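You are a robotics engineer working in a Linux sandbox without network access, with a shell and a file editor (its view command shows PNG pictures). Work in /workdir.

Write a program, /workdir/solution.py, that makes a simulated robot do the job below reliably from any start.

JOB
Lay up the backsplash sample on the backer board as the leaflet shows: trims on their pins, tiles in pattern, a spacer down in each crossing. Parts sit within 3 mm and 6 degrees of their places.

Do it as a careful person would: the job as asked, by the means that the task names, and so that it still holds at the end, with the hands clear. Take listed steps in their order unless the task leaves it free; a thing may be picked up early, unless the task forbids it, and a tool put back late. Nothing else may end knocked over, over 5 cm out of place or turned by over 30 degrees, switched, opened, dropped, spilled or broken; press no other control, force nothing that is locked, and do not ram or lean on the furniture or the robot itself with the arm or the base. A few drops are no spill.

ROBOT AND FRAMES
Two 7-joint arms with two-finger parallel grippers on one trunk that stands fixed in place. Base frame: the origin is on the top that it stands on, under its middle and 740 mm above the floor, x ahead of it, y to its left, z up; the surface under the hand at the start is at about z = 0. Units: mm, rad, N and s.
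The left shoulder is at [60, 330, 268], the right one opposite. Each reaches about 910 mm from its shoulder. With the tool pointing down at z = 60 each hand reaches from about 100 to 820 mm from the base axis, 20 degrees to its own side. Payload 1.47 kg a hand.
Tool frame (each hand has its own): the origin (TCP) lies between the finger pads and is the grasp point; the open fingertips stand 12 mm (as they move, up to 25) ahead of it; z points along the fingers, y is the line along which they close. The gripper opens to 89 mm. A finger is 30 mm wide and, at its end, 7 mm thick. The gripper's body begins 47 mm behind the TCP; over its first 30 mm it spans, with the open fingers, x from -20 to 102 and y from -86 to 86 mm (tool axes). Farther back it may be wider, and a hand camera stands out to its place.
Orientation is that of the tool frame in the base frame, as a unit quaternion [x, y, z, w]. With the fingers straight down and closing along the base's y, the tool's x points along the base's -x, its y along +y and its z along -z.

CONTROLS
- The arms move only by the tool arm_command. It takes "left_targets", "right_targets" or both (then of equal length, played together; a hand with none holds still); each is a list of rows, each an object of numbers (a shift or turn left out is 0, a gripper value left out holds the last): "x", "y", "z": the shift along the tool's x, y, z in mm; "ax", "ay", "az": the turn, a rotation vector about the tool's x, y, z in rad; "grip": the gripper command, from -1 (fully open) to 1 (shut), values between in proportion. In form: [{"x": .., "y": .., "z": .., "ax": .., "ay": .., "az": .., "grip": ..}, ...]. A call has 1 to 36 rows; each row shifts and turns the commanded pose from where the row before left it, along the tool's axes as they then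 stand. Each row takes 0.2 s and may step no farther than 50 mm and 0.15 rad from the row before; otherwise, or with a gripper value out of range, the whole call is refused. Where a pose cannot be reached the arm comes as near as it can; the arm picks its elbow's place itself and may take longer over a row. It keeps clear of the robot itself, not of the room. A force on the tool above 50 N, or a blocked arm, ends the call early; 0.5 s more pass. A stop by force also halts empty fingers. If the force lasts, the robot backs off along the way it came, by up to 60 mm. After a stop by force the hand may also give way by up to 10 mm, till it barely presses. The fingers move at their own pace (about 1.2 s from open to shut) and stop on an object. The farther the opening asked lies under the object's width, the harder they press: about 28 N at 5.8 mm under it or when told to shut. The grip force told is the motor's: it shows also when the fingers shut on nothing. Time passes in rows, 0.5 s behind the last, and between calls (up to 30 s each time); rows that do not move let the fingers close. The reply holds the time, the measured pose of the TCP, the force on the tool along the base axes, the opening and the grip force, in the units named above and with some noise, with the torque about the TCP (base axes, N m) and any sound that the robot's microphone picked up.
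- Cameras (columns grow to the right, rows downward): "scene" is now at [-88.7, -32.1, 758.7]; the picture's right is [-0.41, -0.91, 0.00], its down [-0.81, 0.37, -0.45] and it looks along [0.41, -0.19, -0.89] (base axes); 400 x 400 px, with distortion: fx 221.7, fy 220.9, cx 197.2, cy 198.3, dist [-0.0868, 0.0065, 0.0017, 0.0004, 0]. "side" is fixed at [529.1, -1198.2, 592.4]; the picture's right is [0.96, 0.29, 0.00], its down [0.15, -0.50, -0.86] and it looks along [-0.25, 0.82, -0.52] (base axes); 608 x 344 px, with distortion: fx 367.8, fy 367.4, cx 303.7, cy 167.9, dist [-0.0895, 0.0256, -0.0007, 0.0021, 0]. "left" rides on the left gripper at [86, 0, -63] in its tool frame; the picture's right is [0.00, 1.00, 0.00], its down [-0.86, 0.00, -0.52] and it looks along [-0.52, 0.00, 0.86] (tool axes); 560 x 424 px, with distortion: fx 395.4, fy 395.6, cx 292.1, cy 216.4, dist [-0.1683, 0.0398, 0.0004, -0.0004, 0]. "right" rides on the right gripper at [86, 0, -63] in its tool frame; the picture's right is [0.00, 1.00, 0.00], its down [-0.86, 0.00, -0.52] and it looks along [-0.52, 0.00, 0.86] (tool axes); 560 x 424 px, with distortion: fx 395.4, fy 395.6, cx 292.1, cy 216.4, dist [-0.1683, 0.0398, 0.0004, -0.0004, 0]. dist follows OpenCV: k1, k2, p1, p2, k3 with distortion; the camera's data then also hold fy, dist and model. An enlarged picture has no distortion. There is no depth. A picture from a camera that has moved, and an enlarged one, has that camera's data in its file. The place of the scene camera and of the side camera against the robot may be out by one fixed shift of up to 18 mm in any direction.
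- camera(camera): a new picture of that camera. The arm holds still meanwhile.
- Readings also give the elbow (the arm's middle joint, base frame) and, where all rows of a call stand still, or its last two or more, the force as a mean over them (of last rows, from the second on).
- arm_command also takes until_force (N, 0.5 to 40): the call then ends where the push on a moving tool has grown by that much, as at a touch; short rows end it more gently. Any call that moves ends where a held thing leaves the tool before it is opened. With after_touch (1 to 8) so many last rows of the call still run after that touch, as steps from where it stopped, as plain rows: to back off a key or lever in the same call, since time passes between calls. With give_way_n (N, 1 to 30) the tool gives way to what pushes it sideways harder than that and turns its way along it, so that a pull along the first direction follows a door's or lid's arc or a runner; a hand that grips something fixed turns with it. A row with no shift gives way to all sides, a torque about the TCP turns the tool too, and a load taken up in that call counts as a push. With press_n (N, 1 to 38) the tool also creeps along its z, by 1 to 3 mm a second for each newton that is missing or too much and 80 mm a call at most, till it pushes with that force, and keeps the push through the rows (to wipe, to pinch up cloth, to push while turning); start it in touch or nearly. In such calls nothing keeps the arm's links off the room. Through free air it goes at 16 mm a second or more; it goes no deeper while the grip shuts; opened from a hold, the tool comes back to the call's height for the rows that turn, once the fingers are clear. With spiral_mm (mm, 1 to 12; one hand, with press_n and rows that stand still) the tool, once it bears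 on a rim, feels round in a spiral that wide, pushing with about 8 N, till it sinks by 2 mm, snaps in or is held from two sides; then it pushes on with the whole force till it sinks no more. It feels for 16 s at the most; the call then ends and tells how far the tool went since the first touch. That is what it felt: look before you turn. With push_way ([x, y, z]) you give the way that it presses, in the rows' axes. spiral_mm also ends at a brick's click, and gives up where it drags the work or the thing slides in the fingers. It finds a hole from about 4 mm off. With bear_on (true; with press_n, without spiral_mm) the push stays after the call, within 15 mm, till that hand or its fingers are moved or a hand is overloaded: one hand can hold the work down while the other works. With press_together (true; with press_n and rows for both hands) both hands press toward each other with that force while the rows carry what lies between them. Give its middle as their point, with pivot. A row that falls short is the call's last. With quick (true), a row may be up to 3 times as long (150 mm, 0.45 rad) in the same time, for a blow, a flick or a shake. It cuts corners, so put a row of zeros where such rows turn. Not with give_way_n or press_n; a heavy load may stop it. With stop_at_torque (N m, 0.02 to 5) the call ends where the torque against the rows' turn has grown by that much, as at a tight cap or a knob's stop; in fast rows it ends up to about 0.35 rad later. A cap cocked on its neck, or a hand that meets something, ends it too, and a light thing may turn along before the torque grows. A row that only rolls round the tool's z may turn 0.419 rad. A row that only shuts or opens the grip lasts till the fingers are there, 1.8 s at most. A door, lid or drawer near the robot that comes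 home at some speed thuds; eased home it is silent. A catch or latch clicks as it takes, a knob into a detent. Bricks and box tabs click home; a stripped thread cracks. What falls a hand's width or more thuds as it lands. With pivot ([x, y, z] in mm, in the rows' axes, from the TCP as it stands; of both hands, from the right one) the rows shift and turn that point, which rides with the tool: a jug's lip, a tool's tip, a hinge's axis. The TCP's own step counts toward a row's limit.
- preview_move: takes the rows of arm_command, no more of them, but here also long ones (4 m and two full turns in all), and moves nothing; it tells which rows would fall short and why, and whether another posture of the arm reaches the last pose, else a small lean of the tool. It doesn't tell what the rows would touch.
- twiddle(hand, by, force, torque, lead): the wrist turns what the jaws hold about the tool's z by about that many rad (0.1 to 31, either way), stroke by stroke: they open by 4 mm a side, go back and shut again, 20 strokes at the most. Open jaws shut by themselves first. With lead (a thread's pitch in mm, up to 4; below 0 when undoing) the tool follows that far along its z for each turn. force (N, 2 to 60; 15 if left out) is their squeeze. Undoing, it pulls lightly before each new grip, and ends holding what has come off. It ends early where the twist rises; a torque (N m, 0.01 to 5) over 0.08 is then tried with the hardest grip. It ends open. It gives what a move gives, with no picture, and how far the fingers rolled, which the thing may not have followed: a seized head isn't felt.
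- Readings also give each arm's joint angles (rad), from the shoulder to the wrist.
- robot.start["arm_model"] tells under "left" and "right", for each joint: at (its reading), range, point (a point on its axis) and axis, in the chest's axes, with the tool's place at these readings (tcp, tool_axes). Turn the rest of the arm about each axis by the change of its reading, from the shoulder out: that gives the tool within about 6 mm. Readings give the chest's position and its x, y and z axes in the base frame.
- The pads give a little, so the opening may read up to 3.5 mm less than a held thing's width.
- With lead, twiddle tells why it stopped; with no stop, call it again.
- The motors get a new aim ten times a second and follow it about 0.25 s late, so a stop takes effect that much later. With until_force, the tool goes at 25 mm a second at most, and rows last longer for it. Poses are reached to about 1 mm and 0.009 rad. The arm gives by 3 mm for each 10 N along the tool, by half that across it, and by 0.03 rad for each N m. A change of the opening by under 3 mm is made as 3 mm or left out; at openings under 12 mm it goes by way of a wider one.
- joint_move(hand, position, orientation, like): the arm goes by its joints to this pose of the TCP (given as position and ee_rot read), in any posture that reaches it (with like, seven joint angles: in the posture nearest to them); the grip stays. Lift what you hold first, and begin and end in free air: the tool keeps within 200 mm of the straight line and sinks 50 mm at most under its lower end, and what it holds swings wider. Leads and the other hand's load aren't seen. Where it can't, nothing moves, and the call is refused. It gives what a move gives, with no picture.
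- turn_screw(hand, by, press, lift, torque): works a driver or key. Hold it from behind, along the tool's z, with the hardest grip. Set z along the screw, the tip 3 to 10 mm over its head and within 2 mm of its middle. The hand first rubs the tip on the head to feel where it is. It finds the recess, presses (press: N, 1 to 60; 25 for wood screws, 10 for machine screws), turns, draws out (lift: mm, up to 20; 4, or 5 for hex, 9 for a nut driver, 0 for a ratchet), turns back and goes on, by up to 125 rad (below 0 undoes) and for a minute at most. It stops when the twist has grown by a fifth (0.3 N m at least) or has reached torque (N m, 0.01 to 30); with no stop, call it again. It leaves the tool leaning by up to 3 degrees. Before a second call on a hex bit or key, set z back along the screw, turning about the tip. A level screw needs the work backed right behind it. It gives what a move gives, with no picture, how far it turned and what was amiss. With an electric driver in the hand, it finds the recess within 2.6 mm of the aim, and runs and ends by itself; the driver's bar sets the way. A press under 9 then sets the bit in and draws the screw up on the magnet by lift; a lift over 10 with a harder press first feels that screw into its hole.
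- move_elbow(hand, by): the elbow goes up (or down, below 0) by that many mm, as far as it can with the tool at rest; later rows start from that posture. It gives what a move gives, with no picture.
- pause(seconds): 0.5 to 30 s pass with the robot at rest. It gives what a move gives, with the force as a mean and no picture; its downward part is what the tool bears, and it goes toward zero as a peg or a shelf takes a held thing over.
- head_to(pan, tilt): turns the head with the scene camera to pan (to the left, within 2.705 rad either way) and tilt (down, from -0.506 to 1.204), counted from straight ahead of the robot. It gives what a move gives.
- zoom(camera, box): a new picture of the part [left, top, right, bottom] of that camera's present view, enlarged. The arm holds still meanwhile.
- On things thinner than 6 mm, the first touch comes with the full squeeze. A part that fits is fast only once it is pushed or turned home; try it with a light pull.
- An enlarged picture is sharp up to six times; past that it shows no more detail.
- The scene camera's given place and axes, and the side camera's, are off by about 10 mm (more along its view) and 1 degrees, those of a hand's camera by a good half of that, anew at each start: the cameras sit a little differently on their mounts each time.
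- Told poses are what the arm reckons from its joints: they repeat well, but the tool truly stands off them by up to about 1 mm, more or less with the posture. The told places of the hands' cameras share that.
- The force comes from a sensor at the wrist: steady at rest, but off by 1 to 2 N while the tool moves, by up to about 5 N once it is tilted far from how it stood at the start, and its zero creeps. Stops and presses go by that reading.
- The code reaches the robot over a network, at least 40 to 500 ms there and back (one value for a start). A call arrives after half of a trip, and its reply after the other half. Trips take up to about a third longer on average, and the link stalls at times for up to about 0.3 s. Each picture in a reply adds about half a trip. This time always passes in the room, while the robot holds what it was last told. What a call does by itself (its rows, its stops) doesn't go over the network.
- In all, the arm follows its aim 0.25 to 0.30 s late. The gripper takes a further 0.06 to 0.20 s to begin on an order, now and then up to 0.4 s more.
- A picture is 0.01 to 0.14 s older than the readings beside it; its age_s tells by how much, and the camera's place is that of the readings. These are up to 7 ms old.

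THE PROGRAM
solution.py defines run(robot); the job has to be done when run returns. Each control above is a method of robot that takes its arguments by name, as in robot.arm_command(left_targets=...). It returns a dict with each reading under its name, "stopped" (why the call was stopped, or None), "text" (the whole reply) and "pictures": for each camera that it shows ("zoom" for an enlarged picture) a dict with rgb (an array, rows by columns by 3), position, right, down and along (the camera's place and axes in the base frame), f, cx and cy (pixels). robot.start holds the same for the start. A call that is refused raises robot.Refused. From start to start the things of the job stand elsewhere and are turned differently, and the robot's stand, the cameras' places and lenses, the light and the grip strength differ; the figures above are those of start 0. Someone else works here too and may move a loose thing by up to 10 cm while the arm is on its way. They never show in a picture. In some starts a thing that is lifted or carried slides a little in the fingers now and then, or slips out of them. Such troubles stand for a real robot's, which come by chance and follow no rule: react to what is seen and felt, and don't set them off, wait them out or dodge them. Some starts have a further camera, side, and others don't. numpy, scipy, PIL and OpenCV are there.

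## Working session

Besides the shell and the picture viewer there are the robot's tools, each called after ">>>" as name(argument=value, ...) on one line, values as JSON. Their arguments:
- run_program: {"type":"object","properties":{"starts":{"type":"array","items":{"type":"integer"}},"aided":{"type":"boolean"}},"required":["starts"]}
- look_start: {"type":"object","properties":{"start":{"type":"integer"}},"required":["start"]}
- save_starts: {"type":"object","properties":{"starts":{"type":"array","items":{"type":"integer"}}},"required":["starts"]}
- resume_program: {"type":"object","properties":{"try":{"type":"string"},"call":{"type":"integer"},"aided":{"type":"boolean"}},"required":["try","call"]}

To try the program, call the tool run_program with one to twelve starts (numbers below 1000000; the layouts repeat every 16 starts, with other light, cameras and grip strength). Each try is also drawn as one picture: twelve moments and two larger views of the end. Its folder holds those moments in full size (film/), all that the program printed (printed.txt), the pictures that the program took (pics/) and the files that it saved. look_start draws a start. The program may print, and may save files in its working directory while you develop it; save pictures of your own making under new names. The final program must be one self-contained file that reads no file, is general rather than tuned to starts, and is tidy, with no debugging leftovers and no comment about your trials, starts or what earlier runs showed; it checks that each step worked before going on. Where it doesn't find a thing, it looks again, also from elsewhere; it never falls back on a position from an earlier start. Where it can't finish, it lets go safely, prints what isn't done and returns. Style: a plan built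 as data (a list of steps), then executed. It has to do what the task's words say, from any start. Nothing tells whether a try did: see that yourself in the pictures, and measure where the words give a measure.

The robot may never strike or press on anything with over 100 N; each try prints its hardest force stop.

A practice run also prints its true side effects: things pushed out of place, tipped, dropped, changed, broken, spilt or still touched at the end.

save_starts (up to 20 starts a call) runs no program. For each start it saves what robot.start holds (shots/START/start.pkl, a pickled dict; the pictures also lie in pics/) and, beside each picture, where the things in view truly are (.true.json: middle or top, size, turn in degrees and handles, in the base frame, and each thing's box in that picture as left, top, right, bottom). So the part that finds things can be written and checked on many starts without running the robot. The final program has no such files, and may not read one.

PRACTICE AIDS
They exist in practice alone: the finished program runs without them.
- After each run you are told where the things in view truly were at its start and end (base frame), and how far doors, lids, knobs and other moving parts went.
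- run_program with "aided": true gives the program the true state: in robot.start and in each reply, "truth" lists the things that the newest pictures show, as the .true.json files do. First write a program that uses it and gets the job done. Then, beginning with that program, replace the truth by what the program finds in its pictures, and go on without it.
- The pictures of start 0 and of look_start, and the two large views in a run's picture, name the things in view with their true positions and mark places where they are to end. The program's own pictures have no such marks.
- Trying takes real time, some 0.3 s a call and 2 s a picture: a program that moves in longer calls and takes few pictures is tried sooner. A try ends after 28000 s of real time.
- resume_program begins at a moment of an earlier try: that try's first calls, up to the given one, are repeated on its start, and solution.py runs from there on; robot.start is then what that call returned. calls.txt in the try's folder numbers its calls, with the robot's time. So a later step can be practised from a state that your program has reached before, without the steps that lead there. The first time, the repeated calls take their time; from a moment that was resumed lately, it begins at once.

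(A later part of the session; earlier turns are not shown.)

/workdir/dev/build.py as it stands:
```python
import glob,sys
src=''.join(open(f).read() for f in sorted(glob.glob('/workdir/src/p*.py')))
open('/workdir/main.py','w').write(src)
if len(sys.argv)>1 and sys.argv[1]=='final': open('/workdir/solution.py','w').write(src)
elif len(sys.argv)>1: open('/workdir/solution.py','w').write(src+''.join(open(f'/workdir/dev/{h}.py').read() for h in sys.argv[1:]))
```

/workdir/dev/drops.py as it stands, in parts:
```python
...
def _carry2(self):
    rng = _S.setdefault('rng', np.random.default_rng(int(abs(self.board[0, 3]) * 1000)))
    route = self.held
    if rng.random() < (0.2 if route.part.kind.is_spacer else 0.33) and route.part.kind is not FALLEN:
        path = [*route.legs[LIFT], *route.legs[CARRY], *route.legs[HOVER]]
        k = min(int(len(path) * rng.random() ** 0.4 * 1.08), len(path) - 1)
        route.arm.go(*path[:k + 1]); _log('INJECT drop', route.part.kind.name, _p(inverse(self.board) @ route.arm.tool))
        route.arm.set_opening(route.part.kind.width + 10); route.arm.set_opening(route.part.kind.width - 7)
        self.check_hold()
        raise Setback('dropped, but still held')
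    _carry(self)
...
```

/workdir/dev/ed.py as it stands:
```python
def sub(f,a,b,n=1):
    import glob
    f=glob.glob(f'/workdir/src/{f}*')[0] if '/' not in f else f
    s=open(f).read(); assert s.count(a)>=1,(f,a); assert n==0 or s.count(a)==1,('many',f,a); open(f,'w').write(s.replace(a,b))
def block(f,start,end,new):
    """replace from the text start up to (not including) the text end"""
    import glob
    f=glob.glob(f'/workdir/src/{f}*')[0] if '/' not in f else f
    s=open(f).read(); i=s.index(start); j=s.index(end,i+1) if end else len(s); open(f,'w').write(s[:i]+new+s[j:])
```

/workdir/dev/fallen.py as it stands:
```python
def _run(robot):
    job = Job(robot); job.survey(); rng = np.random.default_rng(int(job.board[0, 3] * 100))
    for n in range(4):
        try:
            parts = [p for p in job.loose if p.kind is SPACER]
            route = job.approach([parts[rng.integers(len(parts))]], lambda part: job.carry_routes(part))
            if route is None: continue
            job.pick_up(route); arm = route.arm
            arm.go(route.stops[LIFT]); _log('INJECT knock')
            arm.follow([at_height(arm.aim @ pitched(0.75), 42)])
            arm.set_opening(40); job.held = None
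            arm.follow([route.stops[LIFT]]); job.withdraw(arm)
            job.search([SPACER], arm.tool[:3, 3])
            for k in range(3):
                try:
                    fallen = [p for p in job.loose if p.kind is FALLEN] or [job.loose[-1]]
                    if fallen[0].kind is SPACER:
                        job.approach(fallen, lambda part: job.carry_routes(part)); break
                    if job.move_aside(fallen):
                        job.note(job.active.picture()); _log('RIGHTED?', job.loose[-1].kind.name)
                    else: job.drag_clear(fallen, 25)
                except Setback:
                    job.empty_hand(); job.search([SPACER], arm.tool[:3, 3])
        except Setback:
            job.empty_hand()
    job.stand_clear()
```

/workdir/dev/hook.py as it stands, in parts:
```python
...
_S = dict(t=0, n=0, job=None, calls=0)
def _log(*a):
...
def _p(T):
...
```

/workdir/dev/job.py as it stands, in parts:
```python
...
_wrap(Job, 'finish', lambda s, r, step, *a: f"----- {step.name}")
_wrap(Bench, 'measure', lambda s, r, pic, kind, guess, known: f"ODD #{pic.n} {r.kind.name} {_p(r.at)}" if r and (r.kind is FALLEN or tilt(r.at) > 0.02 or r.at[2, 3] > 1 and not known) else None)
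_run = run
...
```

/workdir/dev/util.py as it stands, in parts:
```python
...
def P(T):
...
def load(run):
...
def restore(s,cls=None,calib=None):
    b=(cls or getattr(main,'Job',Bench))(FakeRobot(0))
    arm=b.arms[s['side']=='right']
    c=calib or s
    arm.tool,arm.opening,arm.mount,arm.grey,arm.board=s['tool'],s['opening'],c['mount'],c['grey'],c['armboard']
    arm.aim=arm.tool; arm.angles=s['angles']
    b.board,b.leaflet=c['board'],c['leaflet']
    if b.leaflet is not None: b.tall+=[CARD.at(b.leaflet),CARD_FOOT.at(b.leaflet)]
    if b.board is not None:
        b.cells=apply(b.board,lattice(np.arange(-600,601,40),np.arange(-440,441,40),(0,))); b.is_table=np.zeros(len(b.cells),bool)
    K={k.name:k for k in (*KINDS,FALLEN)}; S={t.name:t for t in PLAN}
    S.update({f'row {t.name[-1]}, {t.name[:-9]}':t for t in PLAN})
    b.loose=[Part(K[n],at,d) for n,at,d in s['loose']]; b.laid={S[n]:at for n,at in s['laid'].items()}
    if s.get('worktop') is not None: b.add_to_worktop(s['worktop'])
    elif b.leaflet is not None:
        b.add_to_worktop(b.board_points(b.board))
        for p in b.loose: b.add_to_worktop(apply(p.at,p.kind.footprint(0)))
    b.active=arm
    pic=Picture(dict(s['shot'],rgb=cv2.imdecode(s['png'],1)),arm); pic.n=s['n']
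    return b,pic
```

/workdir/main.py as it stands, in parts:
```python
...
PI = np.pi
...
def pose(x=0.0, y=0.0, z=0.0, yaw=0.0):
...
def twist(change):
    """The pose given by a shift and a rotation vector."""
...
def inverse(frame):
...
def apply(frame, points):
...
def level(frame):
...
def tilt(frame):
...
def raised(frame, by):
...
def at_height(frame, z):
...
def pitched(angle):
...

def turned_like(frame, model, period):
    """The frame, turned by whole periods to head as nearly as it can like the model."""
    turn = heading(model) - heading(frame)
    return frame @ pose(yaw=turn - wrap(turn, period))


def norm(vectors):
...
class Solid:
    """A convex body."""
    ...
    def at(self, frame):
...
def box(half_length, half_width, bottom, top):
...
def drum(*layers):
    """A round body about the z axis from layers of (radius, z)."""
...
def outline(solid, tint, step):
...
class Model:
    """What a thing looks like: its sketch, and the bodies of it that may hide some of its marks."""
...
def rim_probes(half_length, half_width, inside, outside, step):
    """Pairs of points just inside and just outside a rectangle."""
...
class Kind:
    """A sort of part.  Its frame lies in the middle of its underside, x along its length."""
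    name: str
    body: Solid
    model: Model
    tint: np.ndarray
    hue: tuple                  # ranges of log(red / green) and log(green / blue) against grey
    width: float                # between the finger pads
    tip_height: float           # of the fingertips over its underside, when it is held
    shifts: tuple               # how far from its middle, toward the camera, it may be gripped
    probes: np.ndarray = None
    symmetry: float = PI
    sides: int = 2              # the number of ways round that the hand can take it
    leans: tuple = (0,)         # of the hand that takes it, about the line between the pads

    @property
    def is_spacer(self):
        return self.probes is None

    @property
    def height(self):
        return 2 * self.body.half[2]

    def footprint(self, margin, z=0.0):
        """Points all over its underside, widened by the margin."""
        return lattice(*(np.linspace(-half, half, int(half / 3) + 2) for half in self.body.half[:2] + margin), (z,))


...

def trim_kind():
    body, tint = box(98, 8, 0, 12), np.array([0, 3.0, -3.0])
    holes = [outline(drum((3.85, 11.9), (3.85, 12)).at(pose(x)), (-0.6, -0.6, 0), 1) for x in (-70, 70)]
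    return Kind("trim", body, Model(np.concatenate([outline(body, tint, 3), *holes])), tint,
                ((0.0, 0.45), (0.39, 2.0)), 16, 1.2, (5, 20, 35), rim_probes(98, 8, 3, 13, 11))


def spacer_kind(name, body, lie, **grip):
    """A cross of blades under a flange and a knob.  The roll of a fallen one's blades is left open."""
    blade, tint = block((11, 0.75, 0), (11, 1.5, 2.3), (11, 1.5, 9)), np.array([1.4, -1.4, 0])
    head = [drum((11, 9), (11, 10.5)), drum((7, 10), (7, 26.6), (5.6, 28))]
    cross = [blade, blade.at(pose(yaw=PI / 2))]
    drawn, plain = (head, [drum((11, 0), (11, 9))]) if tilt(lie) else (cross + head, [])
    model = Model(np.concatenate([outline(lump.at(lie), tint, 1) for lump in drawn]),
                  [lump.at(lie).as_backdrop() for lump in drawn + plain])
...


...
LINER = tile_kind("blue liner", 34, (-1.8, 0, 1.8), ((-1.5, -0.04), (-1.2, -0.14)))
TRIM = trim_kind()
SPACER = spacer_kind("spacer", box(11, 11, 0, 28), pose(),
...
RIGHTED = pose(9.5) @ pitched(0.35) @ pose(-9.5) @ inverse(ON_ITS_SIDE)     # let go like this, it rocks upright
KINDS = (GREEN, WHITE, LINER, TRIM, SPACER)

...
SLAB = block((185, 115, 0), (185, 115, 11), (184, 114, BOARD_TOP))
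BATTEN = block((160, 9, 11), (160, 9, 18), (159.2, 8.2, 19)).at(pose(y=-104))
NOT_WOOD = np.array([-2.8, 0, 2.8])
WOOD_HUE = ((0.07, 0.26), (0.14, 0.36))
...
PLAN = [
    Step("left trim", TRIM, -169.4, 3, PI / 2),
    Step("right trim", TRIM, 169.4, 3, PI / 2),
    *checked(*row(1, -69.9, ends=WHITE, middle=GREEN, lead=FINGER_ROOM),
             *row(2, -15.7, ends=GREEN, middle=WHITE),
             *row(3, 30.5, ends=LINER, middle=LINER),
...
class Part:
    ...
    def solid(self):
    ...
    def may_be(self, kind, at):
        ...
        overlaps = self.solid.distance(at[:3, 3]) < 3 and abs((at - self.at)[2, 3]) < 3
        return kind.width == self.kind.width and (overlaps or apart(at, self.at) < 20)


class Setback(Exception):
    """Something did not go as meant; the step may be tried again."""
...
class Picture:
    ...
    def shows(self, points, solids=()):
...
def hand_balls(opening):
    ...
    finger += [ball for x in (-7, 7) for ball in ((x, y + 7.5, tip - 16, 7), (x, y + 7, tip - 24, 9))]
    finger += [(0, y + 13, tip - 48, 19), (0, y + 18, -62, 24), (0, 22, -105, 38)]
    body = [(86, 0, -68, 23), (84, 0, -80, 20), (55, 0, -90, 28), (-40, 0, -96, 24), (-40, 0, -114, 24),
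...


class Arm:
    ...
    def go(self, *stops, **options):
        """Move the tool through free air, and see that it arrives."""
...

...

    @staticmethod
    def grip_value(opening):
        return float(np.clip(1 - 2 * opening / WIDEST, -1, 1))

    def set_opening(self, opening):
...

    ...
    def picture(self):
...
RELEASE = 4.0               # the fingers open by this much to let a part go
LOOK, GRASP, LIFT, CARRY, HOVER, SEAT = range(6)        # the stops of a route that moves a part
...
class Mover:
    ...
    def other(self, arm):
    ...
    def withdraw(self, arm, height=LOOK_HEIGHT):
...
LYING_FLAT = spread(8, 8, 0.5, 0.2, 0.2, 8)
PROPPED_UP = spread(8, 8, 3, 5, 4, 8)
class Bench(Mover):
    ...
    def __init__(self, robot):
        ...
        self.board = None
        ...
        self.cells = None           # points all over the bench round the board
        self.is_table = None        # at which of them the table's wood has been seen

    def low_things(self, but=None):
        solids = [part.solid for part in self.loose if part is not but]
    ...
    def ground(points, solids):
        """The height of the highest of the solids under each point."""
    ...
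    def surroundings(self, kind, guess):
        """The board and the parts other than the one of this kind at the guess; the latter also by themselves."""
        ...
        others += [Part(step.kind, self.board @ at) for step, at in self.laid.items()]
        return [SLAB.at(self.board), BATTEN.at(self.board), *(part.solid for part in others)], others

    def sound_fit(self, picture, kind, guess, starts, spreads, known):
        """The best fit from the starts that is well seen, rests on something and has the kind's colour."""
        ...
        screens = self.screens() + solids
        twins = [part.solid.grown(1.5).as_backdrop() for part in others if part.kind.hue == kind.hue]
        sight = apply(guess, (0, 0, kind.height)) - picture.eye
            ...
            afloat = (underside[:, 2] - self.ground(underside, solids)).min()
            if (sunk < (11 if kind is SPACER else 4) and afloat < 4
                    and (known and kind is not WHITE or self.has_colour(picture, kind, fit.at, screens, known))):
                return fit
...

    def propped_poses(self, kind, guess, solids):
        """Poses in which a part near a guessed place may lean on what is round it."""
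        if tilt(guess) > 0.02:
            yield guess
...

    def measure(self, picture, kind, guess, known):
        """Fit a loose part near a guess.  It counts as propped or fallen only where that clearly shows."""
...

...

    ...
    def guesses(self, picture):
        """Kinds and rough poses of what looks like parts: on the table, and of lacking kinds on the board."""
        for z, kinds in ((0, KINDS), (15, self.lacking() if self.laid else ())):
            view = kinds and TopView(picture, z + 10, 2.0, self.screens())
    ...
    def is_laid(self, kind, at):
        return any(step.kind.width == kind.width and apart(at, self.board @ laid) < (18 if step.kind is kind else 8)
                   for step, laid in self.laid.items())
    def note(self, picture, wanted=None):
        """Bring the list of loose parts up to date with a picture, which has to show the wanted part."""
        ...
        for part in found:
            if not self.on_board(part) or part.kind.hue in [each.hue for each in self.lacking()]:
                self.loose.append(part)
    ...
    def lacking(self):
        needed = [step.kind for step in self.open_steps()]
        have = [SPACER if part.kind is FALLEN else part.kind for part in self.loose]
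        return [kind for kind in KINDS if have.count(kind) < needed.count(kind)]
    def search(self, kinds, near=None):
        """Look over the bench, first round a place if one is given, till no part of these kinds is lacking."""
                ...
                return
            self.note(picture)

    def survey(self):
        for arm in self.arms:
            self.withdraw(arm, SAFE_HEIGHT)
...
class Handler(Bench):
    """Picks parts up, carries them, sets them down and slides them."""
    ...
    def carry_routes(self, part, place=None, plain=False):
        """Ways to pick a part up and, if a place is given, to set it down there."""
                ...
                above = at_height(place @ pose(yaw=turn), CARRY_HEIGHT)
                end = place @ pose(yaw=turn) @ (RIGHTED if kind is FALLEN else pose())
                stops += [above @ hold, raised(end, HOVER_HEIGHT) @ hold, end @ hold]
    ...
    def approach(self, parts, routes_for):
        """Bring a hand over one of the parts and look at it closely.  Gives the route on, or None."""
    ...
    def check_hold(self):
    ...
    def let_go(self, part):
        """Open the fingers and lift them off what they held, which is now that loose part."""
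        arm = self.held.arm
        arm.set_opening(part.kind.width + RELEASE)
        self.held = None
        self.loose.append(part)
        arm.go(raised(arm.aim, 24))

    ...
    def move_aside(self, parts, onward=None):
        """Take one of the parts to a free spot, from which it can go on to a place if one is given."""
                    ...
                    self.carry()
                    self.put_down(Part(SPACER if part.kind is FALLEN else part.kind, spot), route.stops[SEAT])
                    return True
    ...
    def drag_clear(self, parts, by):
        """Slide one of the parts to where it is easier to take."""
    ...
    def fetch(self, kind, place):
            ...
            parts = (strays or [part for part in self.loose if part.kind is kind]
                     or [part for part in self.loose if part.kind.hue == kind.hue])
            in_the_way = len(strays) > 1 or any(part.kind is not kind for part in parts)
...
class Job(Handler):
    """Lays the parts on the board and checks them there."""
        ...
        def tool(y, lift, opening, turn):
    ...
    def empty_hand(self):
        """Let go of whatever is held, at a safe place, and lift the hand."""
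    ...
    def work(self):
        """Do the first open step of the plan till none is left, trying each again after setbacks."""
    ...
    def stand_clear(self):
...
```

```bash
cd /workdir && cp -r src /tmp/src_before_edge && python3 - <<'E'
import sys; sys.path.insert(0,'dev')
from ed import *
sub('p1','''def turned_like(''','''def rolled(angle):
    return twist([0, 0, 0, angle, 0, 0])


def turned_like(''')
sub('p2','''    leans: tuple = (0,)         # of the hand that takes it, about the line between the pads

    @property
    def is_spacer(self):
        return self.probes is None
''','''    leans: tuple = (0,)         # of the hand that takes it, about the line between the pads
    fallen_from: "Kind" = None  # for a part on its side: the kind that it is when upright
    righting: np.ndarray = field(default_factory=pose)      # let go in this pose, it comes to rest upright

    @property
    def upright(self):
        return self.fallen_from or self

    @property
    def is_spacer(self):
        return self.probes is None
''')
sub('p2','''    def footprint(self, margin''','''    def has_shape_of(self, other):
        return self.upright.width == other.upright.width

    def footprint(self, margin''')
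block('p2','def trim_kind():','def spacer_kind','''def trim_kind(name, lie, hole_ends, **grip):
    """A brass bar with two holes, which show at the given heights of the upright bar."""
    bar, tint = box(98, 8, 0, 12).at(lie), np.array([0, 3.0, -3.0])
    holes = [outline(drum((3.85, z - 0.05), (3.85, z + 0.05)).at(lie @ pose(x)), (-0.6, -0.6, 0), 1)
             for x in (-70, 70) for z in hole_ends]
    body = Solid(apply(lie, bar.hull.points))
    return Kind(name, body, Model(np.concatenate([outline(body, tint, 3), *holes]), [body]), tint,
                ((0.0, 0.45), (0.39, 2.0)), 2 * body.half[1], shifts=(5, 20, 35),
                probes=rim_probes(98, 8, 3, 13, 11), **grip)


''')
block('p2','TRIM = trim_kind()','KINDS = (','''TRIM = trim_kind("trim", pose(), [12], tip_height=1.2)
SPACER = spacer_kind("spacer", box(11, 11, 0, 28), pose(),
                     tip_height=11.6, shifts=(0,), symmetry=PI / 2, sides=8, leans=(0, 0.22, -0.22))
ON_ITS_EDGE = pose(0, 6, 8) @ rolled(PI / 2)
ON_ITS_RIMS = pose(-2.75, 0, 10.67) @ pitched(1.815) @ pose(z=-10.5)
FALLEN = {
    TRIM: trim_kind("fallen trim", ON_ITS_EDGE, [0, 12], tip_height=8.0, fallen_from=TRIM,
                    righting=pose(0, -8, 1.5) @ rolled(PI / 4) @ pose(0, 8) @ inverse(ON_ITS_EDGE)),
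    SPACER: spacer_kind("fallen spacer", box(15.6, 11, 0, 24), ON_ITS_RIMS, tip_height=1.2, shifts=(12.5,),
                        symmetry=2 * PI, sides=1, leans=(-0.28,), fallen_from=SPACER,
                        righting=pose(9.5) @ pitched(0.35) @ pose(-9.5) @ inverse(ON_ITS_RIMS)),
}
''')
sub('p2','''NOT_WOOD = np''','''PINS = [box(4, 4, 11, 22).at(pose(x, y)) for x in (-169.4, 169.4) for y in (-67, 73)]
NOT_WOOD = np''')
sub('p2','return kind.width == self.kind.width and (','return kind.has_shape_of(self.kind) and (')
sub('p6','return any(step.kind.width == kind.width and apart','return any(step.kind.has_shape_of(kind) and apart')
sub('p6','have = [SPACER if part.kind is FALLEN else part.kind for part in self.loose]','have = [part.kind.upright for part in self.loose]')
sub('p6','part.kind.hue in [each.hue for each in self.lacking()]','part.kind.upright in self.lacking()')
sub('p6','if part.kind.hue == kind.hue]','if part.kind.upright is kind.upright]')
sub('p6','(15, self.lacking() if self.laid else ())','(15, self.lacking() if self.is_surveyed else ())')
sub('p6','''        self.is_table = None        # at which of them the table's wood has been seen
''','''        self.is_table = None        # at which of them the table's wood has been seen
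        self.is_surveyed = False
''')
sub('p6','''            self.note(picture)
        self.search(KINDS)
''','''            self.note(picture)
        self.search(KINDS)
        self.is_surveyed = True
''')
sub('p6','''        return [SLAB.at(self.board), BATTEN.at(self.board), *(part.solid for part in others)], others
''','''        return [solid.at(self.board) for solid in (SLAB, BATTEN, *PINS)] + [part.solid for part in others], others
''')
block('p6','    def measure(self','    @staticmethod\n    def has_colour','''    def measure_lying(self, picture, kind, guess, known):
        """A part that lies flat near a guess, and how well it shows."""
        def fit_from(changes):
            starts = [at_height(level(guess), floor) @ change for floor in floors for change in changes]
            return self.sound_fit(picture, kind, guess, starts, LYING_FLAT, known)

        heights = self.ground(apply(level(guess), kind.footprint(-2)), self.surroundings(kind, guess)[0]).round()
        floors = {heights.min(), np.median(heights)} if kind.is_spacer else {heights.min()}
        if kind.is_spacer:
            fit = fit_from([pose(yaw=yaw) for yaw in np.arange(0, kind.symmetry, PI / (10 if kind is SPACER else 6))])
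        else:
            fit = fit_from([pose()])
            if fit is None or fit.pinning < 8:          # its ends may lie out of reach
                fit = fit_from([pose(x) for x in range(-36, 37, 12)])
        if fit is None:
            return None, -1
        return Part(kind, at_height(level(fit.at), min(floors, key=lambda z: abs(z - fit.at[2, 3])))), fit.support

    def measure_propped(self, picture, kind, guess, known):
        """A part that leans on something near a guess, and how well it shows."""
        starts = [] if kind.is_spacer else self.propped_poses(kind, guess)
        fit = self.sound_fit(picture, kind, guess, starts, PROPPED_UP, known)
        return (Part(kind, fit.at), fit.support) if fit else (None, -1)

    def measure(self, picture, kind, guess, known):
        """The loose part near a guess, or None.  It counts as fallen or propped only where that clearly shows."""
        kinds = [kind.upright, *(fallen for upright, fallen in FALLEN.items() if upright is kind.upright)]
        best, support = None, -1
        for way, each in itertools.product((self.measure_lying, self.measure_propped), kinds):
            if support < 0.88:
                part, shown = way(picture, each, guess, known)
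                if shown > support + 0.12:
                    best, support = part, shown
        return best and replace(best, seen_from=norm(best.at[:3, 3] - picture.eye))

''')
sub('p6','''    def propped_poses(self, kind, guess, solids):
        """Poses in which a part near a guessed place may lean on what is round it."""
''','''    def propped_poses(self, kind, guess):
        """Poses in which a part near a guessed place may lean on what is round it."""
        solids = self.surroundings(kind, guess)[0]
''')
sub('p6','''            if (sunk < (11 if kind is SPACER else 4) and afloat < 4
''','''            if (sunk < (11 if kind is SPACER else 4) and afloat < 4 and tilt(fit.at) < 0.7
''')
sub('p7','end = place @ pose(yaw=turn) @ (RIGHTED if kind is FALLEN else pose())','end = place @ pose(yaw=turn) @ kind.righting')
sub('p7','Part(SPACER if part.kind is FALLEN else part.kind, spot)','Part(part.kind.upright, spot)')
sub('p7','if part.kind.hue == kind.hue])','if part.kind.upright is kind])')
sub('p7','''        """Open the fingers and lift them off what they held, which is now that loose part."""
        arm = self.held.arm
        arm.set_opening(part.kind.width + RELEASE)
        self.held = None
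        self.loose.append(part)
        arm.go(raised(arm.aim, 24))''','''        """Open the fingers and draw them off what they held, which is now that loose part."""
        arm = self.held.arm
        arm.set_opening(self.held.part.kind.width + RELEASE)
        self.held = None
        self.loose.append(part)
        arm.go(arm.aim @ pose(z=-24))''')
sub('/workdir/dev/job.py','r.kind is FALLEN or','r.kind.fallen_from or')
sub('/workdir/dev/drops.py','route.part.kind is not FALLEN','not route.part.kind.fallen_from')
sub('/workdir/dev/fallen.py','p.kind is FALLEN','p.kind.fallen_from')
sub('/workdir/dev/util.py','(*KINDS,FALLEN)','(*KINDS,*FALLEN.values())')
sub('/workdir/dev/util.py','    b.active=arm\n','    b.active=arm; b.is_surveyed=bool(b.laid) or s["n"]>19\n')
sub('/workdir/dev/show.py','(*KINDS,FALLEN)','(*KINDS,*FALLEN.values())')
E
grep -n "FALLEN" dev/*.py | cut -c1-150; python3 dev/build.py; cat dev/note_eval.py; cat dev/prop_data.py
```

```text
dev/show.py:9:        b,pic=restore(C[run][int(k)]); nxt=C[run].get(int(k)+1,C[run][int(k)]); K={x.name:x for x in (*KINDS,*FALLEN.values())}
dev/util.py:41:    K={k.name:k for k in (*KINDS,*FALLEN.values())}; S={t.name:t for t in PLAN}
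import sys,re; sys.path.insert(0,'/workdir/dev')
from util import *
from multiprocessing import Pool
cv2.setNumThreads(1)
data=pickle.load(open('/tmp/noted.pkl','rb'))
def odd(x): return x['tilt']>2 or min(abs(x['centre'][2]-5),abs(x['centre'][2]-17))>1.5
def one(k):
    s=data[k]; b,pic=restore(s); T=[x for x in s['truth'] if 'tile' in x['name'] or 'trim' in x['name']]
    O=[x for x in T if 'tile' in x['name'] and odd(x)]
    near=lambda p,x:norm(p.at[:2,3]-x['centre'][:2])
    w=None
    if s['wanted']:
        xy=[float(v) for v in s['wanted'].split(',')[:2]]; w=min(b.loose,key=lambda p:norm(p.at[:2,3]-xy))
    b.loose=[p for p in b.loose if p is w or all(near(p,x)>25 for x in O)]
    before={id(p):p.at for p in b.loose}; t=time.process_time(); out=[]
    try: b.note(pic,w)
    except Setback: out.append(('lostwanted',s['run'],s['n'],w.kind.name))
    t=time.process_time()-t
    for p in b.loose:
        if p.kind.width==14 or (id(p) in before and before[id(p)] is p.at): continue
        c=apply(p.at,(0,0,p.kind.height/2)); x=min(T,key=lambda x:norm(c-x['centre'])) if T else None
        if x is None or norm(c-x['centre'])>25: out.append(('ghost',s['run'],s['n'],p.kind.name,P(inverse(b.board)@p.at),round(np.degrees(tilt(p.at))))); continue
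        out.append(('odd' if x in O else 'flat',s['run'],s['n'],round(float(norm(c-x['centre'])),1),round(np.degrees(tilt(p.at))),x['tilt'],round(p.seen_from)))
    for x in O:
        if all(near(p,x)>25 for p in b.loose):
            pts=np.array(x['centre'])+lattice((-40,40),(-40,40),(0,))
            if pic.shows(pts,b.screens()).all(): out.append(('missed',s['run'],s['n'],round(norm(pic.eye-x['centre']))))
    return out,t
keep=[k for k,s in enumerate(data) if not (s['run']=='204' and s['n']>206 or s['run']=='206' and s['n']>182 or s['run']=='201' and s['n']>240 or s['run']=='207' and s['n']>160)]
if len(sys.argv)>1: keep=[k for k in keep if any('tile' in x['name'] and odd(x) for x in data[k]['truth'])]
with Pool(2) as p: R=p.map(one,keep,8)
out=sum((r[0] for r in R),[]); print('cpu',np.percentile([r[1] for r in R],[50,90,100]))
F=[o for o in out if o[0]=='flat']; print([o[1:] for o in F if o[3]>5]); print('flat',len(F),'err',np.percentile([o[3] for o in F],[50,95,100]),'tilted',[o[1:] for o in F if o[4]>1][:25])
print('odd',' '.join(f"{o[1]}#{o[2]}:e{o[3]},{o[4]}/{o[5]},d{o[6]}" for o in out if o[0]=='odd' and (o[3]>4 or abs(o[4]-o[5])>4)),'of',sum(o[0]=='odd' for o in out))
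for k in ('missed','ghost','lostwanted'): L=[o[1:] for o in out if o[0]==k]; print(k,len(L),L[:14])
import sys,re; sys.path.insert(0,'/workdir/dev')
from util import *
# collect pictures that were given to note(), with truth
data=[]
for d in sorted(sum((glob.glob(f'/workdir/runs/{r}*') for r in sys.argv[1:]),[])):
    noted={int(m[2]):m[1] for m in re.finditer(r'note (?:wanted \((.*?)\) )?#(\d+)',open(d+'/log.txt').read())}
    L=load(d); calib=[s for s in L if s['loose']]
    for s in L:
        if s['n'] in noted and s['truth'] and s['loose']:
            data.append(dict(s,run=d[-3:],wanted=noted[s['n']]))
pickle.dump(data,open('/tmp/noted.pkl','wb')); print(len(data))
seen={}
for s in data:
    for x in s['truth']:
        if 'tile' in x['name'] and (x['tilt']>2 or min(abs(x['centre'][2]-5),abs(x['centre'][2]-17))>1.5):
            seen.setdefault((s['run'],x['name'],tuple(x['centre']),x['tilt']),[]).append(s['n'])
for k,v in seen.items(): print(k,v[:12])
```

```bash
cd /workdir && export OMP_NUM_THREADS=1; ls -la /tmp/noted.pkl; cat > /tmp/t.py <<'E'
import sys; sys.path.insert(0,'/workdir/dev')
from util import *
for run,ns in (('022_start224',(20,21,24,25,26,57,58,224,260,261)),('022_start232',(26,27,48,61,62,63)),('022_start234',(21,22,57,58,59,60))):
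    C={s['n']:s for s in load(run)}
    for n in ns:
        b,pic=restore(C[n]); b.loose=[p for p in b.loose if p.kind is not TRIM]; t=time.process_time()
        b.note(pic)
        print(run[-3:],n,[(p.kind.name,P(p.at),round(np.degrees(tilt(p.at))),round(p.seen_from)) for p in b.loose if p.kind.upright is TRIM],'%.1f'%(time.process_time()-t))
E
python3 /tmp/t.py
```

```text
-rw-r--r-- 1 agent agent 340154628 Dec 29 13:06 /tmp/noted.pkl
224 20 [('fallen trim', '(401.8,-476.1,0.0 y173.4)', 0, 295)] 1.8
224 21 [('fallen trim', '(401.3,-476.0,0.0 y173.6)', 0, 343)] 1.2
224 24 [('trim', '(290.0,-126.4,15.8 y178.0)', 17, 277)] 1.3
224 25 [('trim', '(290.7,-127.9,16.4 y-1.8)', 8, 333)] 1.5
224 26 [('trim', '(289.4,-127.8,16.8 y177.8)', 5, 386)] 1.8
224 57 [('fallen trim', '(401.7,-475.8,0.0 y173.6)', 0, 186)] 2.3
224 58 [('fallen trim', '(382.8,-466.2,0.0 y-1.3)', 0, 183)] 1.5
224 224 [('fallen trim', '(391.3,-466.7,0.0 y-0.9)', 0, 211)] 2.7
224 260 [('fallen trim', '(400.4,-466.3,0.0 y-1.1)', 0, 205)] 0.3
224 261 [] 0.0
232 26 [('trim', '(317.1,-108.6,12.0 y178.3)', 0, 274)] 0.7
232 27 [('trim', '(317.8,-108.4,12.0 y178.2)', 0, 316)] 0.4
232 48 [] 1.5
232 61 [('trim', '(318.4,-108.6,12.0 y178.6)', 0, 271)] 0.5
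232 62 [('trim', '(317.9,-108.3,12.0 y178.4)', 0, 314)] 0.6
232 63 [('trim', '(319.1,-109.4,12.0 y178.4)', 0, 378)] 0.8
234 21 [('trim', '(335.4,286.2,12.0 y174.8)', 0, 279)] 0.5
234 22 [('trim', '(335.5,286.2,12.0 y174.7)', 0, 356)] 0.4
234 57 [('trim', '(431.6,-311.9,0.0 y33.9)', 0, 288)] 0.4
234 58 [('trim', '(432.7,-311.3,0.0 y34.2)', 0, 339)] 0.5
234 59 [('trim', '(432.7,-311.7,0.0 y34.2)', 0, 447)] 0.8
234 60 [('trim', '(335.4,286.3,12.0 y174.6)', 0, 389)] 0.5
```

```bash
cd /workdir && cat > dev/edge.py <<'E'


def _run(robot):
    job = Job(robot); job.survey(); rng = np.random.default_rng(int(job.board[0, 3] * 100))
    for n in range(3):
        try:
            parts = [p for p in job.loose if p.kind is TRIM]
            TRIM.righting = pose(0, -8, 16) @ rolled(1.15) @ pose(0, 8)
            def put(part, tool):
                arm = job.held.arm; arm.go(tool); _log('INJECT edge'); arm.set_opening(30); job.held = None; arm.go(arm.aim @ pose(z=-30))
            job.put_down = put
            try: ok = job.move_aside(parts[::-1] if n % 2 else parts)
            finally: TRIM.righting = pose(); del job.put_down
            if not ok: continue
            near = job.active.tool[:3, 3]; job.withdraw(job.active); job.search([TRIM], near)
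            for k in range(4):
                try:
                    fallen = [p for p in job.loose if p.kind is FALLEN[TRIM]] or [job.loose[-1]]
                    if fallen[0].kind is not FALLEN[TRIM]:
                        job.approach(fallen, lambda part: job.carry_routes(part)); _log('RIGHTED?', fallen[0].kind.name, _p(fallen[0].at)); break
                    if not job.move_aside(fallen): job.drag_clear(fallen, 25)
                    else: _log('RIGHTED to', _p(job.loose[-1].at))
                except Setback:
                    near = job.active.tool[:3, 3]; job.empty_hand(); job.search([TRIM], near)
        except Setback:
            job.empty_hand()
    del PLAN[2:]
    job.work()
    job.stand_clear()
E
cat > dev/trims.py <<'E'


del PLAN[5:]
PLAN[-1] = replace(PLAN[-1], then_check=True)
_carry = Handler.carry
def _carry2(self):
    rng = _S.setdefault('rng', np.random.default_rng(int(abs(self.board[0, 3]) * 1000 + self.arms[0].grey[0] * 1000)))
    route = self.held; key = ('n', len(self.laid))
    if route.part.kind is TRIM and _S.get(key, 0) < 3:
        _S[key] = _S.get(key, 0) + 1
        path = [*route.legs[LIFT], *route.legs[CARRY], *route.legs[HOVER]]
        k = min(int(len(path) * rng.random() ** 0.35), len(path) - 1)
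        route.arm.go(*path[:k + 1]); _log('INJECT drop', route.part.kind.name, _p(inverse(self.board) @ route.arm.tool))
        route.arm.set_opening(route.part.kind.width + 10); route.arm.go(raised(route.arm.aim, 20)); route.arm.set_opening(route.part.kind.width - 7)
        self.check_hold()
        raise Setback('dropped, but still held')
    _carry(self)
Handler.carry = _carry2
E
python3 dev/build.py hook job edge && (OMP_NUM_THREADS=1 nohup python3 dev/note_eval.py > /tmp/ne_new.txt 2>&1 &)
```

```text
(no output)
```

>>> run_program(starts=[0,3,6,10])

```text
start 0: the program ran to its end; ended at 219 s after 101 calls; force stops 0; side effects: none; picture: runs/023_start0/film.png
truly, at the start (base frame, mm): backer board middle [301.0, -274.0, 11.0], turned -91.0 degrees; edge trim middle [466.0, -729.0, 6.0], turned 75.0 degrees; edge trim middle [390.0, -641.0, 6.0], turned -98.0 degrees; wall tile middle [197.0, -677.0, 5.0], turned 45.0 degrees; wall tile middle [565.0, 188.0, 5.0], turned 39.0 degrees; wall tile middle [299.0, 120.0, 5.0], turned -84.0 degrees; wall tile middle [505.0, 5.0, 5.0], turned -139.0 degrees; wall tile middle [297.0, -14.0, 5.0], turned -99.0 degrees; wall tile middle [383.0, 140.0, 5.0], turned -82.0 degrees; liner tile middle [409.0, -542.0, 5.0], turned -86.0 degrees; liner tile middle [59.0, -472.0, 5.0], turned 44.0 degrees; liner tile middle [299.0, -547.0, 5.0], turned 150.0 degrees; wall tile middle [152.0, 182.0, 5.0], turned 108.0 degrees; wall tile middle [386.0, -1.0, 5.0], turned -106.0 degrees; wall tile middle [116.0, -33.0, 5.0], turned 180.0 degrees; cross spacer middle [115.0, -120.0, 14.0], turned 1.0 degrees
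truly, at the end (base frame, mm): backer board middle [301.0, -274.0, 11.0], turned -91.0 degrees; edge trim middle [301.0, -444.0, 19.0], turned 89.0 degrees; edge trim middle [308.0, -105.0, 19.0], turned -91.0 degrees; wall tile middle [197.0, -677.0, 5.0], turned 45.0 degrees; wall tile middle [565.0, 188.0, 5.0], turned 39.0 degrees; wall tile middle [299.0, 120.0, 5.0], turned -84.0 degrees; wall tile middle [505.0, 5.0, 5.0], turned -139.0 degrees; wall tile middle [297.0, -14.0, 5.0], turned -99.0 degrees; wall tile middle [383.0, 140.0, 5.0], turned -82.0 degrees; liner tile middle [409.0, -542.0, 5.0], turned -86.0 degrees; liner tile middle [59.0, -472.0, 5.0], turned 44.0 degrees; liner tile middle [299.0, -547.0, 5.0], turned 150.0 degrees; wall tile middle [152.0, 182.0, 5.0], turned 108.0 degrees; wall tile middle [386.0, -1.0, 5.0], turned -106.0 degrees; wall tile middle [116.0, -33.0, 5.0], turned 180.0 degrees; cross spacer middle [115.0, -120.0, 14.0], turned 1.0 degrees
218.5 27 cpu 18 setbacks 0

start 3: the program ran to its end; ended at 169 s after 98 calls; force stops 0; side effects: none; picture: runs/023_start3/film.png
truly, at the start (base frame, mm): backer board middle [312.0, -190.0, 11.0], turned -90.0 degrees; edge trim middle [357.0, -568.0, 6.0], turned 91.0 degrees; edge trim middle [316.0, -632.0, 6.0], turned 105.0 degrees; wall tile middle [162.0, -476.0, 5.0], turned 72.0 degrees; wall tile middle [508.0, 257.0, 5.0], turned 50.0 degrees; wall tile middle [351.0, 247.0, 5.0], turned -105.0 degrees; wall tile middle [211.0, 267.0, 5.0], turned -155.0 degrees; wall tile middle [291.0, 84.0, 5.0], turned -83.0 degrees; wall tile middle [600.0, 100.0, 5.0], turned 28.0 degrees; liner tile middle [388.0, -481.0, 5.0], turned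 -65.0 degrees; liner tile middle [515.0, -506.0, 5.0], turned 5.0 degrees; liner tile middle [280.0, -448.0, 5.0], turned -73.0 degrees; wall tile middle [117.0, 151.0, 5.0], turned -15.0 degrees; wall tile middle [390.0, 115.0, 5.0], turned -66.0 degrees; wall tile middle [130.0, 0.0, 5.0], turned 97.0 degrees; cross spacer middle [466.0, -81.0, 14.0], turned 149.0 degrees
truly, at the end (base frame, mm): backer board middle [312.0, -190.0, 11.0], turned -90.0 degrees; edge trim middle [315.0, -20.0, 19.0], turned 90.0 degrees; edge trim middle [315.0, -359.0, 19.0], turned 90.0 degrees; wall tile middle [162.0, -476.0, 5.0], turned 72.0 degrees; wall tile middle [508.0, 257.0, 5.0], turned 50.0 degrees; wall tile middle [351.0, 247.0, 5.0], turned -105.0 degrees; wall tile middle [211.0, 267.0, 5.0], turned -155.0 degrees; wall tile middle [291.0, 84.0, 5.0], turned -83.0 degrees; wall tile middle [600.0, 100.0, 5.0], turned 28.0 degrees; liner tile middle [388.0, -481.0, 5.0], turned -65.0 degrees; liner tile middle [515.0, -506.0, 5.0], turned 5.0 degrees; liner tile middle [280.0, -448.0, 5.0], turned -73.0 degrees; wall tile middle [117.0, 151.0, 5.0], turned -15.0 degrees; wall tile middle [390.0, 115.0, 5.0], turned -66.0 degrees; wall tile middle [130.0, 0.0, 5.0], turned 97.0 degrees; cross spacer middle [466.0, -81.0, 14.0], turned 149.0 degrees
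169.4 25 cpu 18 setbacks 0

start 6: the program ran to its end; ended at 275 s after 165 calls; force stops 2, the hardest at 52 N; side effects: none; picture: runs/023_start6/film.png
truly, at the start (base frame, mm): backer board middle [316.0, -182.0, 11.0], turned -90.0 degrees; edge trim middle [374.0, -676.0, 6.0], turned 101.0 degrees; edge trim middle [358.0, -608.0, 6.0], turned -88.0 degrees; wall tile middle [180.0, -545.0, 5.0], turned 13.0 degrees; wall tile middle [445.0, 204.0, 5.0], turned -90.0 degrees; wall tile middle [296.0, 239.0, 5.0], turned -87.0 degrees; wall tile middle [225.0, 107.0, 5.0], turned -87.0 degrees; wall tile middle [108.0, -79.0, 5.0], turned 79.0 degrees; wall tile middle [377.0, 196.0, 5.0], turned -92.0 degrees; liner tile middle [463.0, -499.0, 5.0], turned 143.0 degrees; liner tile middle [371.0, -462.0, 5.0], turned -94.0 degrees; liner tile middle [297.0, -488.0, 5.0], turned -109.0 degrees; wall tile middle [308.0, 72.0, 5.0], turned -93.0 degrees; wall tile middle [489.0, 98.0, 5.0], turned 166.0 degrees; wall tile middle [13.0, 134.0, 5.0], turned -78.0 degrees; cross spacer middle [508.0, 231.0, 14.0], turned 172.0 degrees
truly, at the end (base frame, mm): backer board middle [316.0, -182.0, 11.0], turned -90.0 degrees; edge trim middle [318.0, -351.0, 19.0], turned 90.0 degrees; edge trim middle [320.0, -12.0, 19.0], turned 90.0 degrees; wall tile middle [180.0, -545.0, 5.0], turned 13.0 degrees; wall tile middle [445.0, 204.0, 5.0], turned -90.0 degrees; wall tile middle [296.0, 239.0, 5.0], turned -87.0 degrees; wall tile middle [225.0, 107.0, 5.0], turned -87.0 degrees; wall tile middle [108.0, -79.0, 5.0], turned 79.0 degrees; wall tile middle [377.0, 196.0, 5.0], turned -92.0 degrees; liner tile middle [463.0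, -499.0, 5.0], turned 143.0 degrees; liner tile middle [371.0, -462.0, 5.0], turned -94.0 degrees; liner tile middle [295.0, -486.0, 5.0], turned -109.0 degrees; wall tile middle [308.0, 72.0, 5.0], turned -93.0 degrees; wall tile middle [489.0, 98.0, 5.0], turned 166.0 degrees; wall tile middle [13.0, 134.0, 5.0], turned -78.0 degrees; cross spacer middle [508.0, 231.0, 14.0], turned 172.0 degrees
274.5 35 cpu 22 setbacks 2

start 10: the program ran to its end; ended at 248 s after 174 calls; force stops 0; side effects: none; picture: runs/023_start10/film.png
truly, at the start (base frame, mm): backer board middle [317.0, 118.0, 11.0], turned -95.0 degrees; edge trim middle [432.0, -388.0, 6.0], turned -77.0 degrees; edge trim middle [221.0, -343.0, 6.0], turned 89.0 degrees; wall tile middle [128.0, -54.0, 5.0], turned -90.0 degrees; wall tile middle [482.0, 552.0, 5.0], turned -93.0 degrees; wall tile middle [27.0, 456.0, 5.0], turned 164.0 degrees; wall tile middle [455.0, 383.0, 5.0], turned -92.0 degrees; wall tile middle [213.0, 392.0, 5.0], turned -108.0 degrees; wall tile middle [405.0, 529.0, 5.0], turned -87.0 degrees; liner tile middle [468.0, -170.0, 5.0], turned 93.0 degrees; liner tile middle [173.0, -212.0, 5.0], turned -39.0 degrees; liner tile middle [312.0, -160.0, 5.0], turned -90.0 degrees; wall tile middle [215.0, 554.0, 5.0], turned 179.0 degrees; wall tile middle [334.0, 392.0, 5.0], turned -75.0 degrees; wall tile middle [82.0, 184.0, 5.0], turned 131.0 degrees; cross spacer middle [599.0, 384.0, 14.0], turned 24.0 degrees
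truly, at the end (base frame, mm): backer board middle [317.0, 118.0, 11.0], turned -95.0 degrees; edge trim middle [336.0, 286.0, 19.0], turned 85.0 degrees; edge trim middle [306.0, -51.0, 19.0], turned -95.0 degrees; wall tile middle [128.0, -54.0, 5.0], turned -90.0 degrees; wall tile middle [482.0, 552.0, 5.0], turned -93.0 degrees; wall tile middle [27.0, 456.0, 5.0], turned 164.0 degrees; wall tile middle [455.0, 383.0, 5.0], turned -92.0 degrees; wall tile middle [213.0, 392.0, 5.0], turned -108.0 degrees; wall tile middle [405.0, 529.0, 5.0], turned -87.0 degrees; liner tile middle [468.0, -170.0, 5.0], turned 93.0 degrees; liner tile middle [173.0, -212.0, 5.0], turned -39.0 degrees; liner tile middle [312.0, -160.0, 5.0], turned -90.0 degrees; wall tile middle [215.0, 554.0, 5.0], turned 179.0 degrees; wall tile middle [334.0, 392.0, 5.0], turned -75.0 degrees; wall tile middle [82.0, 184.0, 5.0], turned 131.0 degrees; cross spacer middle [599.0, 384.0, 14.0], turned 24.0 degrees
247.6 42 cpu 23 setbacks 0
```

```bash
cd /workdir && cat /tmp/ne_new.txt; for s in 0 3 6 10; do echo "--- $s"; W=150 dev/L 023_start$s | grep -a "=====\|SETBACK\|DOUBT\|INJECT\|RIGHTED\|pick_up\|drag \|move_aside\|ODD.*trim" | cut -c1-140 ; done; V=1 W=260 dev/L 023_start6 | grep -a -B3 -A1 "STOP" | cut -c1-260
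```

```text
cpu [0.19 0.86 2.57]
[('200', 15, 5.4, 0, 0, 608)]
flat 505 err [1.3  2.98 5.4 ] tilted [('201', 204, 2.0, 3, 0, 180)]
odd 201#163:e3.4,9/15,d355 207#42:e1.7,10/18,d379 207#53:e2.2,10/18,d381 of 48
missed 2 [('205', 119, 318), ('205', 148, 356)]
ghost 1 [('200', 20, 'trim', '(486.3,-46.1,0.0 y-90.7)', 0)]
lostwanted 0 []
--- 0
[ 138.1 c59] move_aside -> False
[ 138.1 c59] move_aside -> False
[ 138.1 c59] move_aside -> False
[ 164.4 c71] pick_up trim (390.4,-640.9,0.0 y172.6) hold (-5.0,0.0,27.0 y180.0) w 16.0
[ 180.2 c79] lay ===== left trim: (-169.5,3.5,12.0 y89.8) misfit 0.47
[ 199.5 c91] pick_up trim (465.7,-728.8,0.0 y164.7) hold (-5.0,-0.0,26.9 y180.0) w 16.0
[ 213.2 c99] lay ===== right trim: (169.5,3.5,12.0 y89.9) misfit 0.55
--- 3
[ 107.0 c55] move_aside -> False
[ 107.0 c55] move_aside -> False
[ 107.0 c55] move_aside -> False
[ 125.8 c67] pick_up trim (357.5,-567.2,0.0 y1.2) hold (5.0,-0.0,26.9 y-0.0) w 16.1
[ 141.2 c77] lay ===== left trim: (-169.8,3.5,12.0 y89.9) misfit 0.64
[ 154.8 c88] pick_up trim (316.2,-631.4,0.0 y15.0) hold (5.0,0.0,27.2 y-0.0) w 16.1
[ 165.1 c96] lay ===== right trim: (169.2,3.3,12.0 y90.0) misfit 0.37
--- 6
[ 134.8 c72] pick_up trim (358.3,-608.4,0.0 y2.6) hold (-5.0,0.0,27.3 y180.0) w 16.0
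[ 144.2 c75] SETBACK the right hand did not get where it was sent
[ 167.1 c89] pick_up trim (360.0,-609.8,0.0 y2.9) hold (-5.0,0.0,26.8 y180.0) w 16.0
[ 176.1 c92] SETBACK the right hand did not get where it was sent
[ 199.1 c106] pick_up trim (360.3,-610.7,0.0 y3.3) hold (-5.0,-0.0,26.8 y180.0) w 16.0
[ 207.9 c109] INJECT edge
[ 210.5 c111] move_aside -> True
[ 218.0 c119] RIGHTED? trim (313.3,-624.2,0.0 y2.0)
[ 226.3 c128] pick_up trim (313.4,-624.2,0.0 y2.0) hold (5.0,0.0,26.7 y-0.0) w 16.0
[ 244.5 c141] lay ===== left trim: (-169.4,3.4,12.0 y90.0) misfit 0.41
[ 259.0 c154] pick_up trim (374.6,-676.0,0.0 y10.9) hold (5.0,0.0,26.8 y-0.0) w 16.0
[ 269.5 c162] lay ===== right trim: (169.6,3.5,12.0 y90.0) misfit 0.56
--- 10
[ 107.7 c64] pick_up trim (431.2,-386.8,0.0 y13.2) hold (35.0,0.0,27.1 y0.0) w 16.0
[ 116.2 c67] INJECT edge
[ 119.2 c69] move_aside -> True
[ 127.8 c77] RIGHTED? trim (369.6,-289.8,0.0 y170.4)
[ 136.1 c86] pick_up trim (369.3,-289.3,0.0 y170.6) hold (35.0,0.0,26.7 y0.0) w 16.0
[ 140.5 c89] INJECT edge
[ 143.4 c91] move_aside -> True
[ 146.9 c94] measure ODD #25 fallen trim (219.8,-340.7,0.0 y-0.8)
[ 151.3 c99] RIGHTED? trim (369.5,-289.0,0.0 y173.1)
[ 159.8 c108] pick_up trim (369.3,-288.3,0.0 y173.2) hold (35.0,0.0,27.0 y0.0) w 16.0
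[ 164.2 c111] INJECT edge
[ 166.8 c113] move_aside -> True
[ 170.3 c116] measure ODD #29 fallen trim (220.6,-340.4,0.0 y-0.9)
[ 174.8 c121] RIGHTED? trim (368.7,-290.3,0.0 y174.0)
[ 183.4 c130] pick_up trim (368.4,-290.5,0.0 y174.1) hold (5.0,0.0,27.3 y0.0) w 16.0
[ 202.6 c142] lay ===== left trim: (-169.6,3.4,12.0 y90.2) misfit 0.41 [cpu 1.42]
[ 221.5 c155] pick_up trim (220.2,-342.1,0.0 y-1.0) hold (5.0,0.0,27.5 y-0.0) w 16.0
[ 238.9 c171] lay ===== right trim: (168.9,3.4,12.0 y90.1) misfit 0.65 [cpu 1.46]
[ 134.8 c72] pick_up trim (358.3,-608.4,0.0 y2.6) hold (-5.0,0.0,27.3 y180.0) w 16.0
[ 140.4 c73] . arm_c r 25 (314.0,-623.2,72.3 y0.2) w 16.0 F [0.1, 0.2, -0.9] 
[ 143.0 c74] . arm_c r 9 (314.3,-594.4,49.2 y0.1 tilt-65.9,-0.1) w 16.0 F [-0.4, 0.0, -0.8] {'until_force': 10} 
[ 144.2 c75] . arm_c r 1 (315.3,-594.8,37.2 y0.1 tilt-65.8,-0.1) w 16.0 F [0.6, -0.9, 0.3] STOP stopped in row 1 (right hand): the force on the tool passed its limit at 52 N (the readings are from after the stop); the commanded pose is now the measured one 
[ 144.2 c75] SETBACK the right hand did not get where it was sent
[ 151.2 c76] . arm_c r 32 (354.7,-608.9,71.3 y-177.6) w 16.0 F [-0.3, 0.2, -1.0] 
[ 155.4 c77] . arm_c r 18 (355.4,-609.1,27.3 y-177.4) w 16.0 F [-0.2, 0.4, 0.1] {'until_force': 3} STOP stopped in row 18 (right hand): the force on the tool changed by as much as was asked; the commanded pose now lies on the row's line, as far along as the to
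[ 155.4 c77] feel_down by 48.5 short 4.0
--
[ 167.1 c89] pick_up trim (360.0,-609.8,0.0 y2.9) hold (-5.0,0.0,26.8 y180.0) w 16.0
[ 172.7 c90] . arm_c r 25 (315.2,-624.4,71.0 y-0.0) w 16.0 F [-0.3, 0.4, -0.7] 
[ 175.1 c91] . arm_c r 9 (315.4,-594.6,48.7 y0.3 tilt-65.7,-0.3) w 16.0 F [0.4, -0.2, -1.0] {'until_force': 10} 
[ 176.1 c92] . arm_c r 1 (315.7,-595.0,37.4 y0.2 tilt-65.3,-0.3) w 16.0 F [1.9, -0.9, -0.4] STOP stopped in row 1 (right hand): the force on the tool passed its limit at 51 N (the readings are from after the stop); the commanded pose is now the measured one 
[ 176.1 c92] SETBACK the right hand did not get where it was sent
[ 183.2 c93] . arm_c r 32 (356.8,-610.7,71.0 y-177.1) w 16.0 F [-0.4, -0.5, -0.9] 
[ 187.3 c94] . arm_c r 18 (356.8,-610.4,26.7 y-177.0) w 16.0 F [-0.7, 0.1, 0.4] {'until_force': 3} STOP stopped in row 18 (right hand): the force on the tool changed by as much as was asked; the commanded pose now lies on the row's line, as far along as the to
[ 187.3 c94] feel_down by 49.0 short 3.9
--
[ 264.6 c157] fit_board #34 hits 86/87 pin32 d [-0.46 -0.11 -0.39 -0.04 0.01 -0.01]
[ 264.6 c157] line_up goal (323.2,-350.7,40.0 y-0.2) from (324.1,-350.2,53.6 y0.2)
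[ 265.6 c158] . arm_c r 1 (323.0,-350.5,52.7 y-0.3) w 16.0 F [-0.5, 0.1, -0.7] 
[ 267.7 c159] . arm_c r 6 (323.4,-351.2,39.3 y-0.3) w 16.0 F [-0.7, 0.0, -0.1] {'until_force': 7} STOP stopped in row 6 (right hand): the force on the tool changed by as much as was asked; the commanded pose now lies on the row's line, as far along as the tool
[ 267.7 c159] feel_down by 15.0 short 2.3
```

```bash
cd /workdir && python3 - <<'E'
import sys; sys.path.insert(0,'dev')
from ed import *
sub('p4','(0, y + 18, -62, 24)','(0, max(y + 18, 40), -62, 24)')
E
cat > dev/first.py <<'E'


del PLAN[2:]
PLAN[-1] = replace(PLAN[-1], then_check=True)
_survey = Job.survey
def _survey2(self):
    _search = self.search
    def search(kinds, near=None):
        self.is_surveyed = True; _search(kinds, near)
    self.search = search
    _survey(self); del self.search
Job.survey = _survey2
E
python3 dev/build.py hook job first; sed -n 86,94p runs/022_start224/calls.txt | cut -c1-150; grep -n "resume" -r dev/*.py | head
```

```text
86 136.0 s arm_command
87 137.4 s arm_command
88 145.2 s arm_command
89 146.5 s arm_command
90 147.3 s arm_command
91 148.7 s arm_command
92 149.5 s arm_command
93 149.5 s camera
94 151.4 s arm_command
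```

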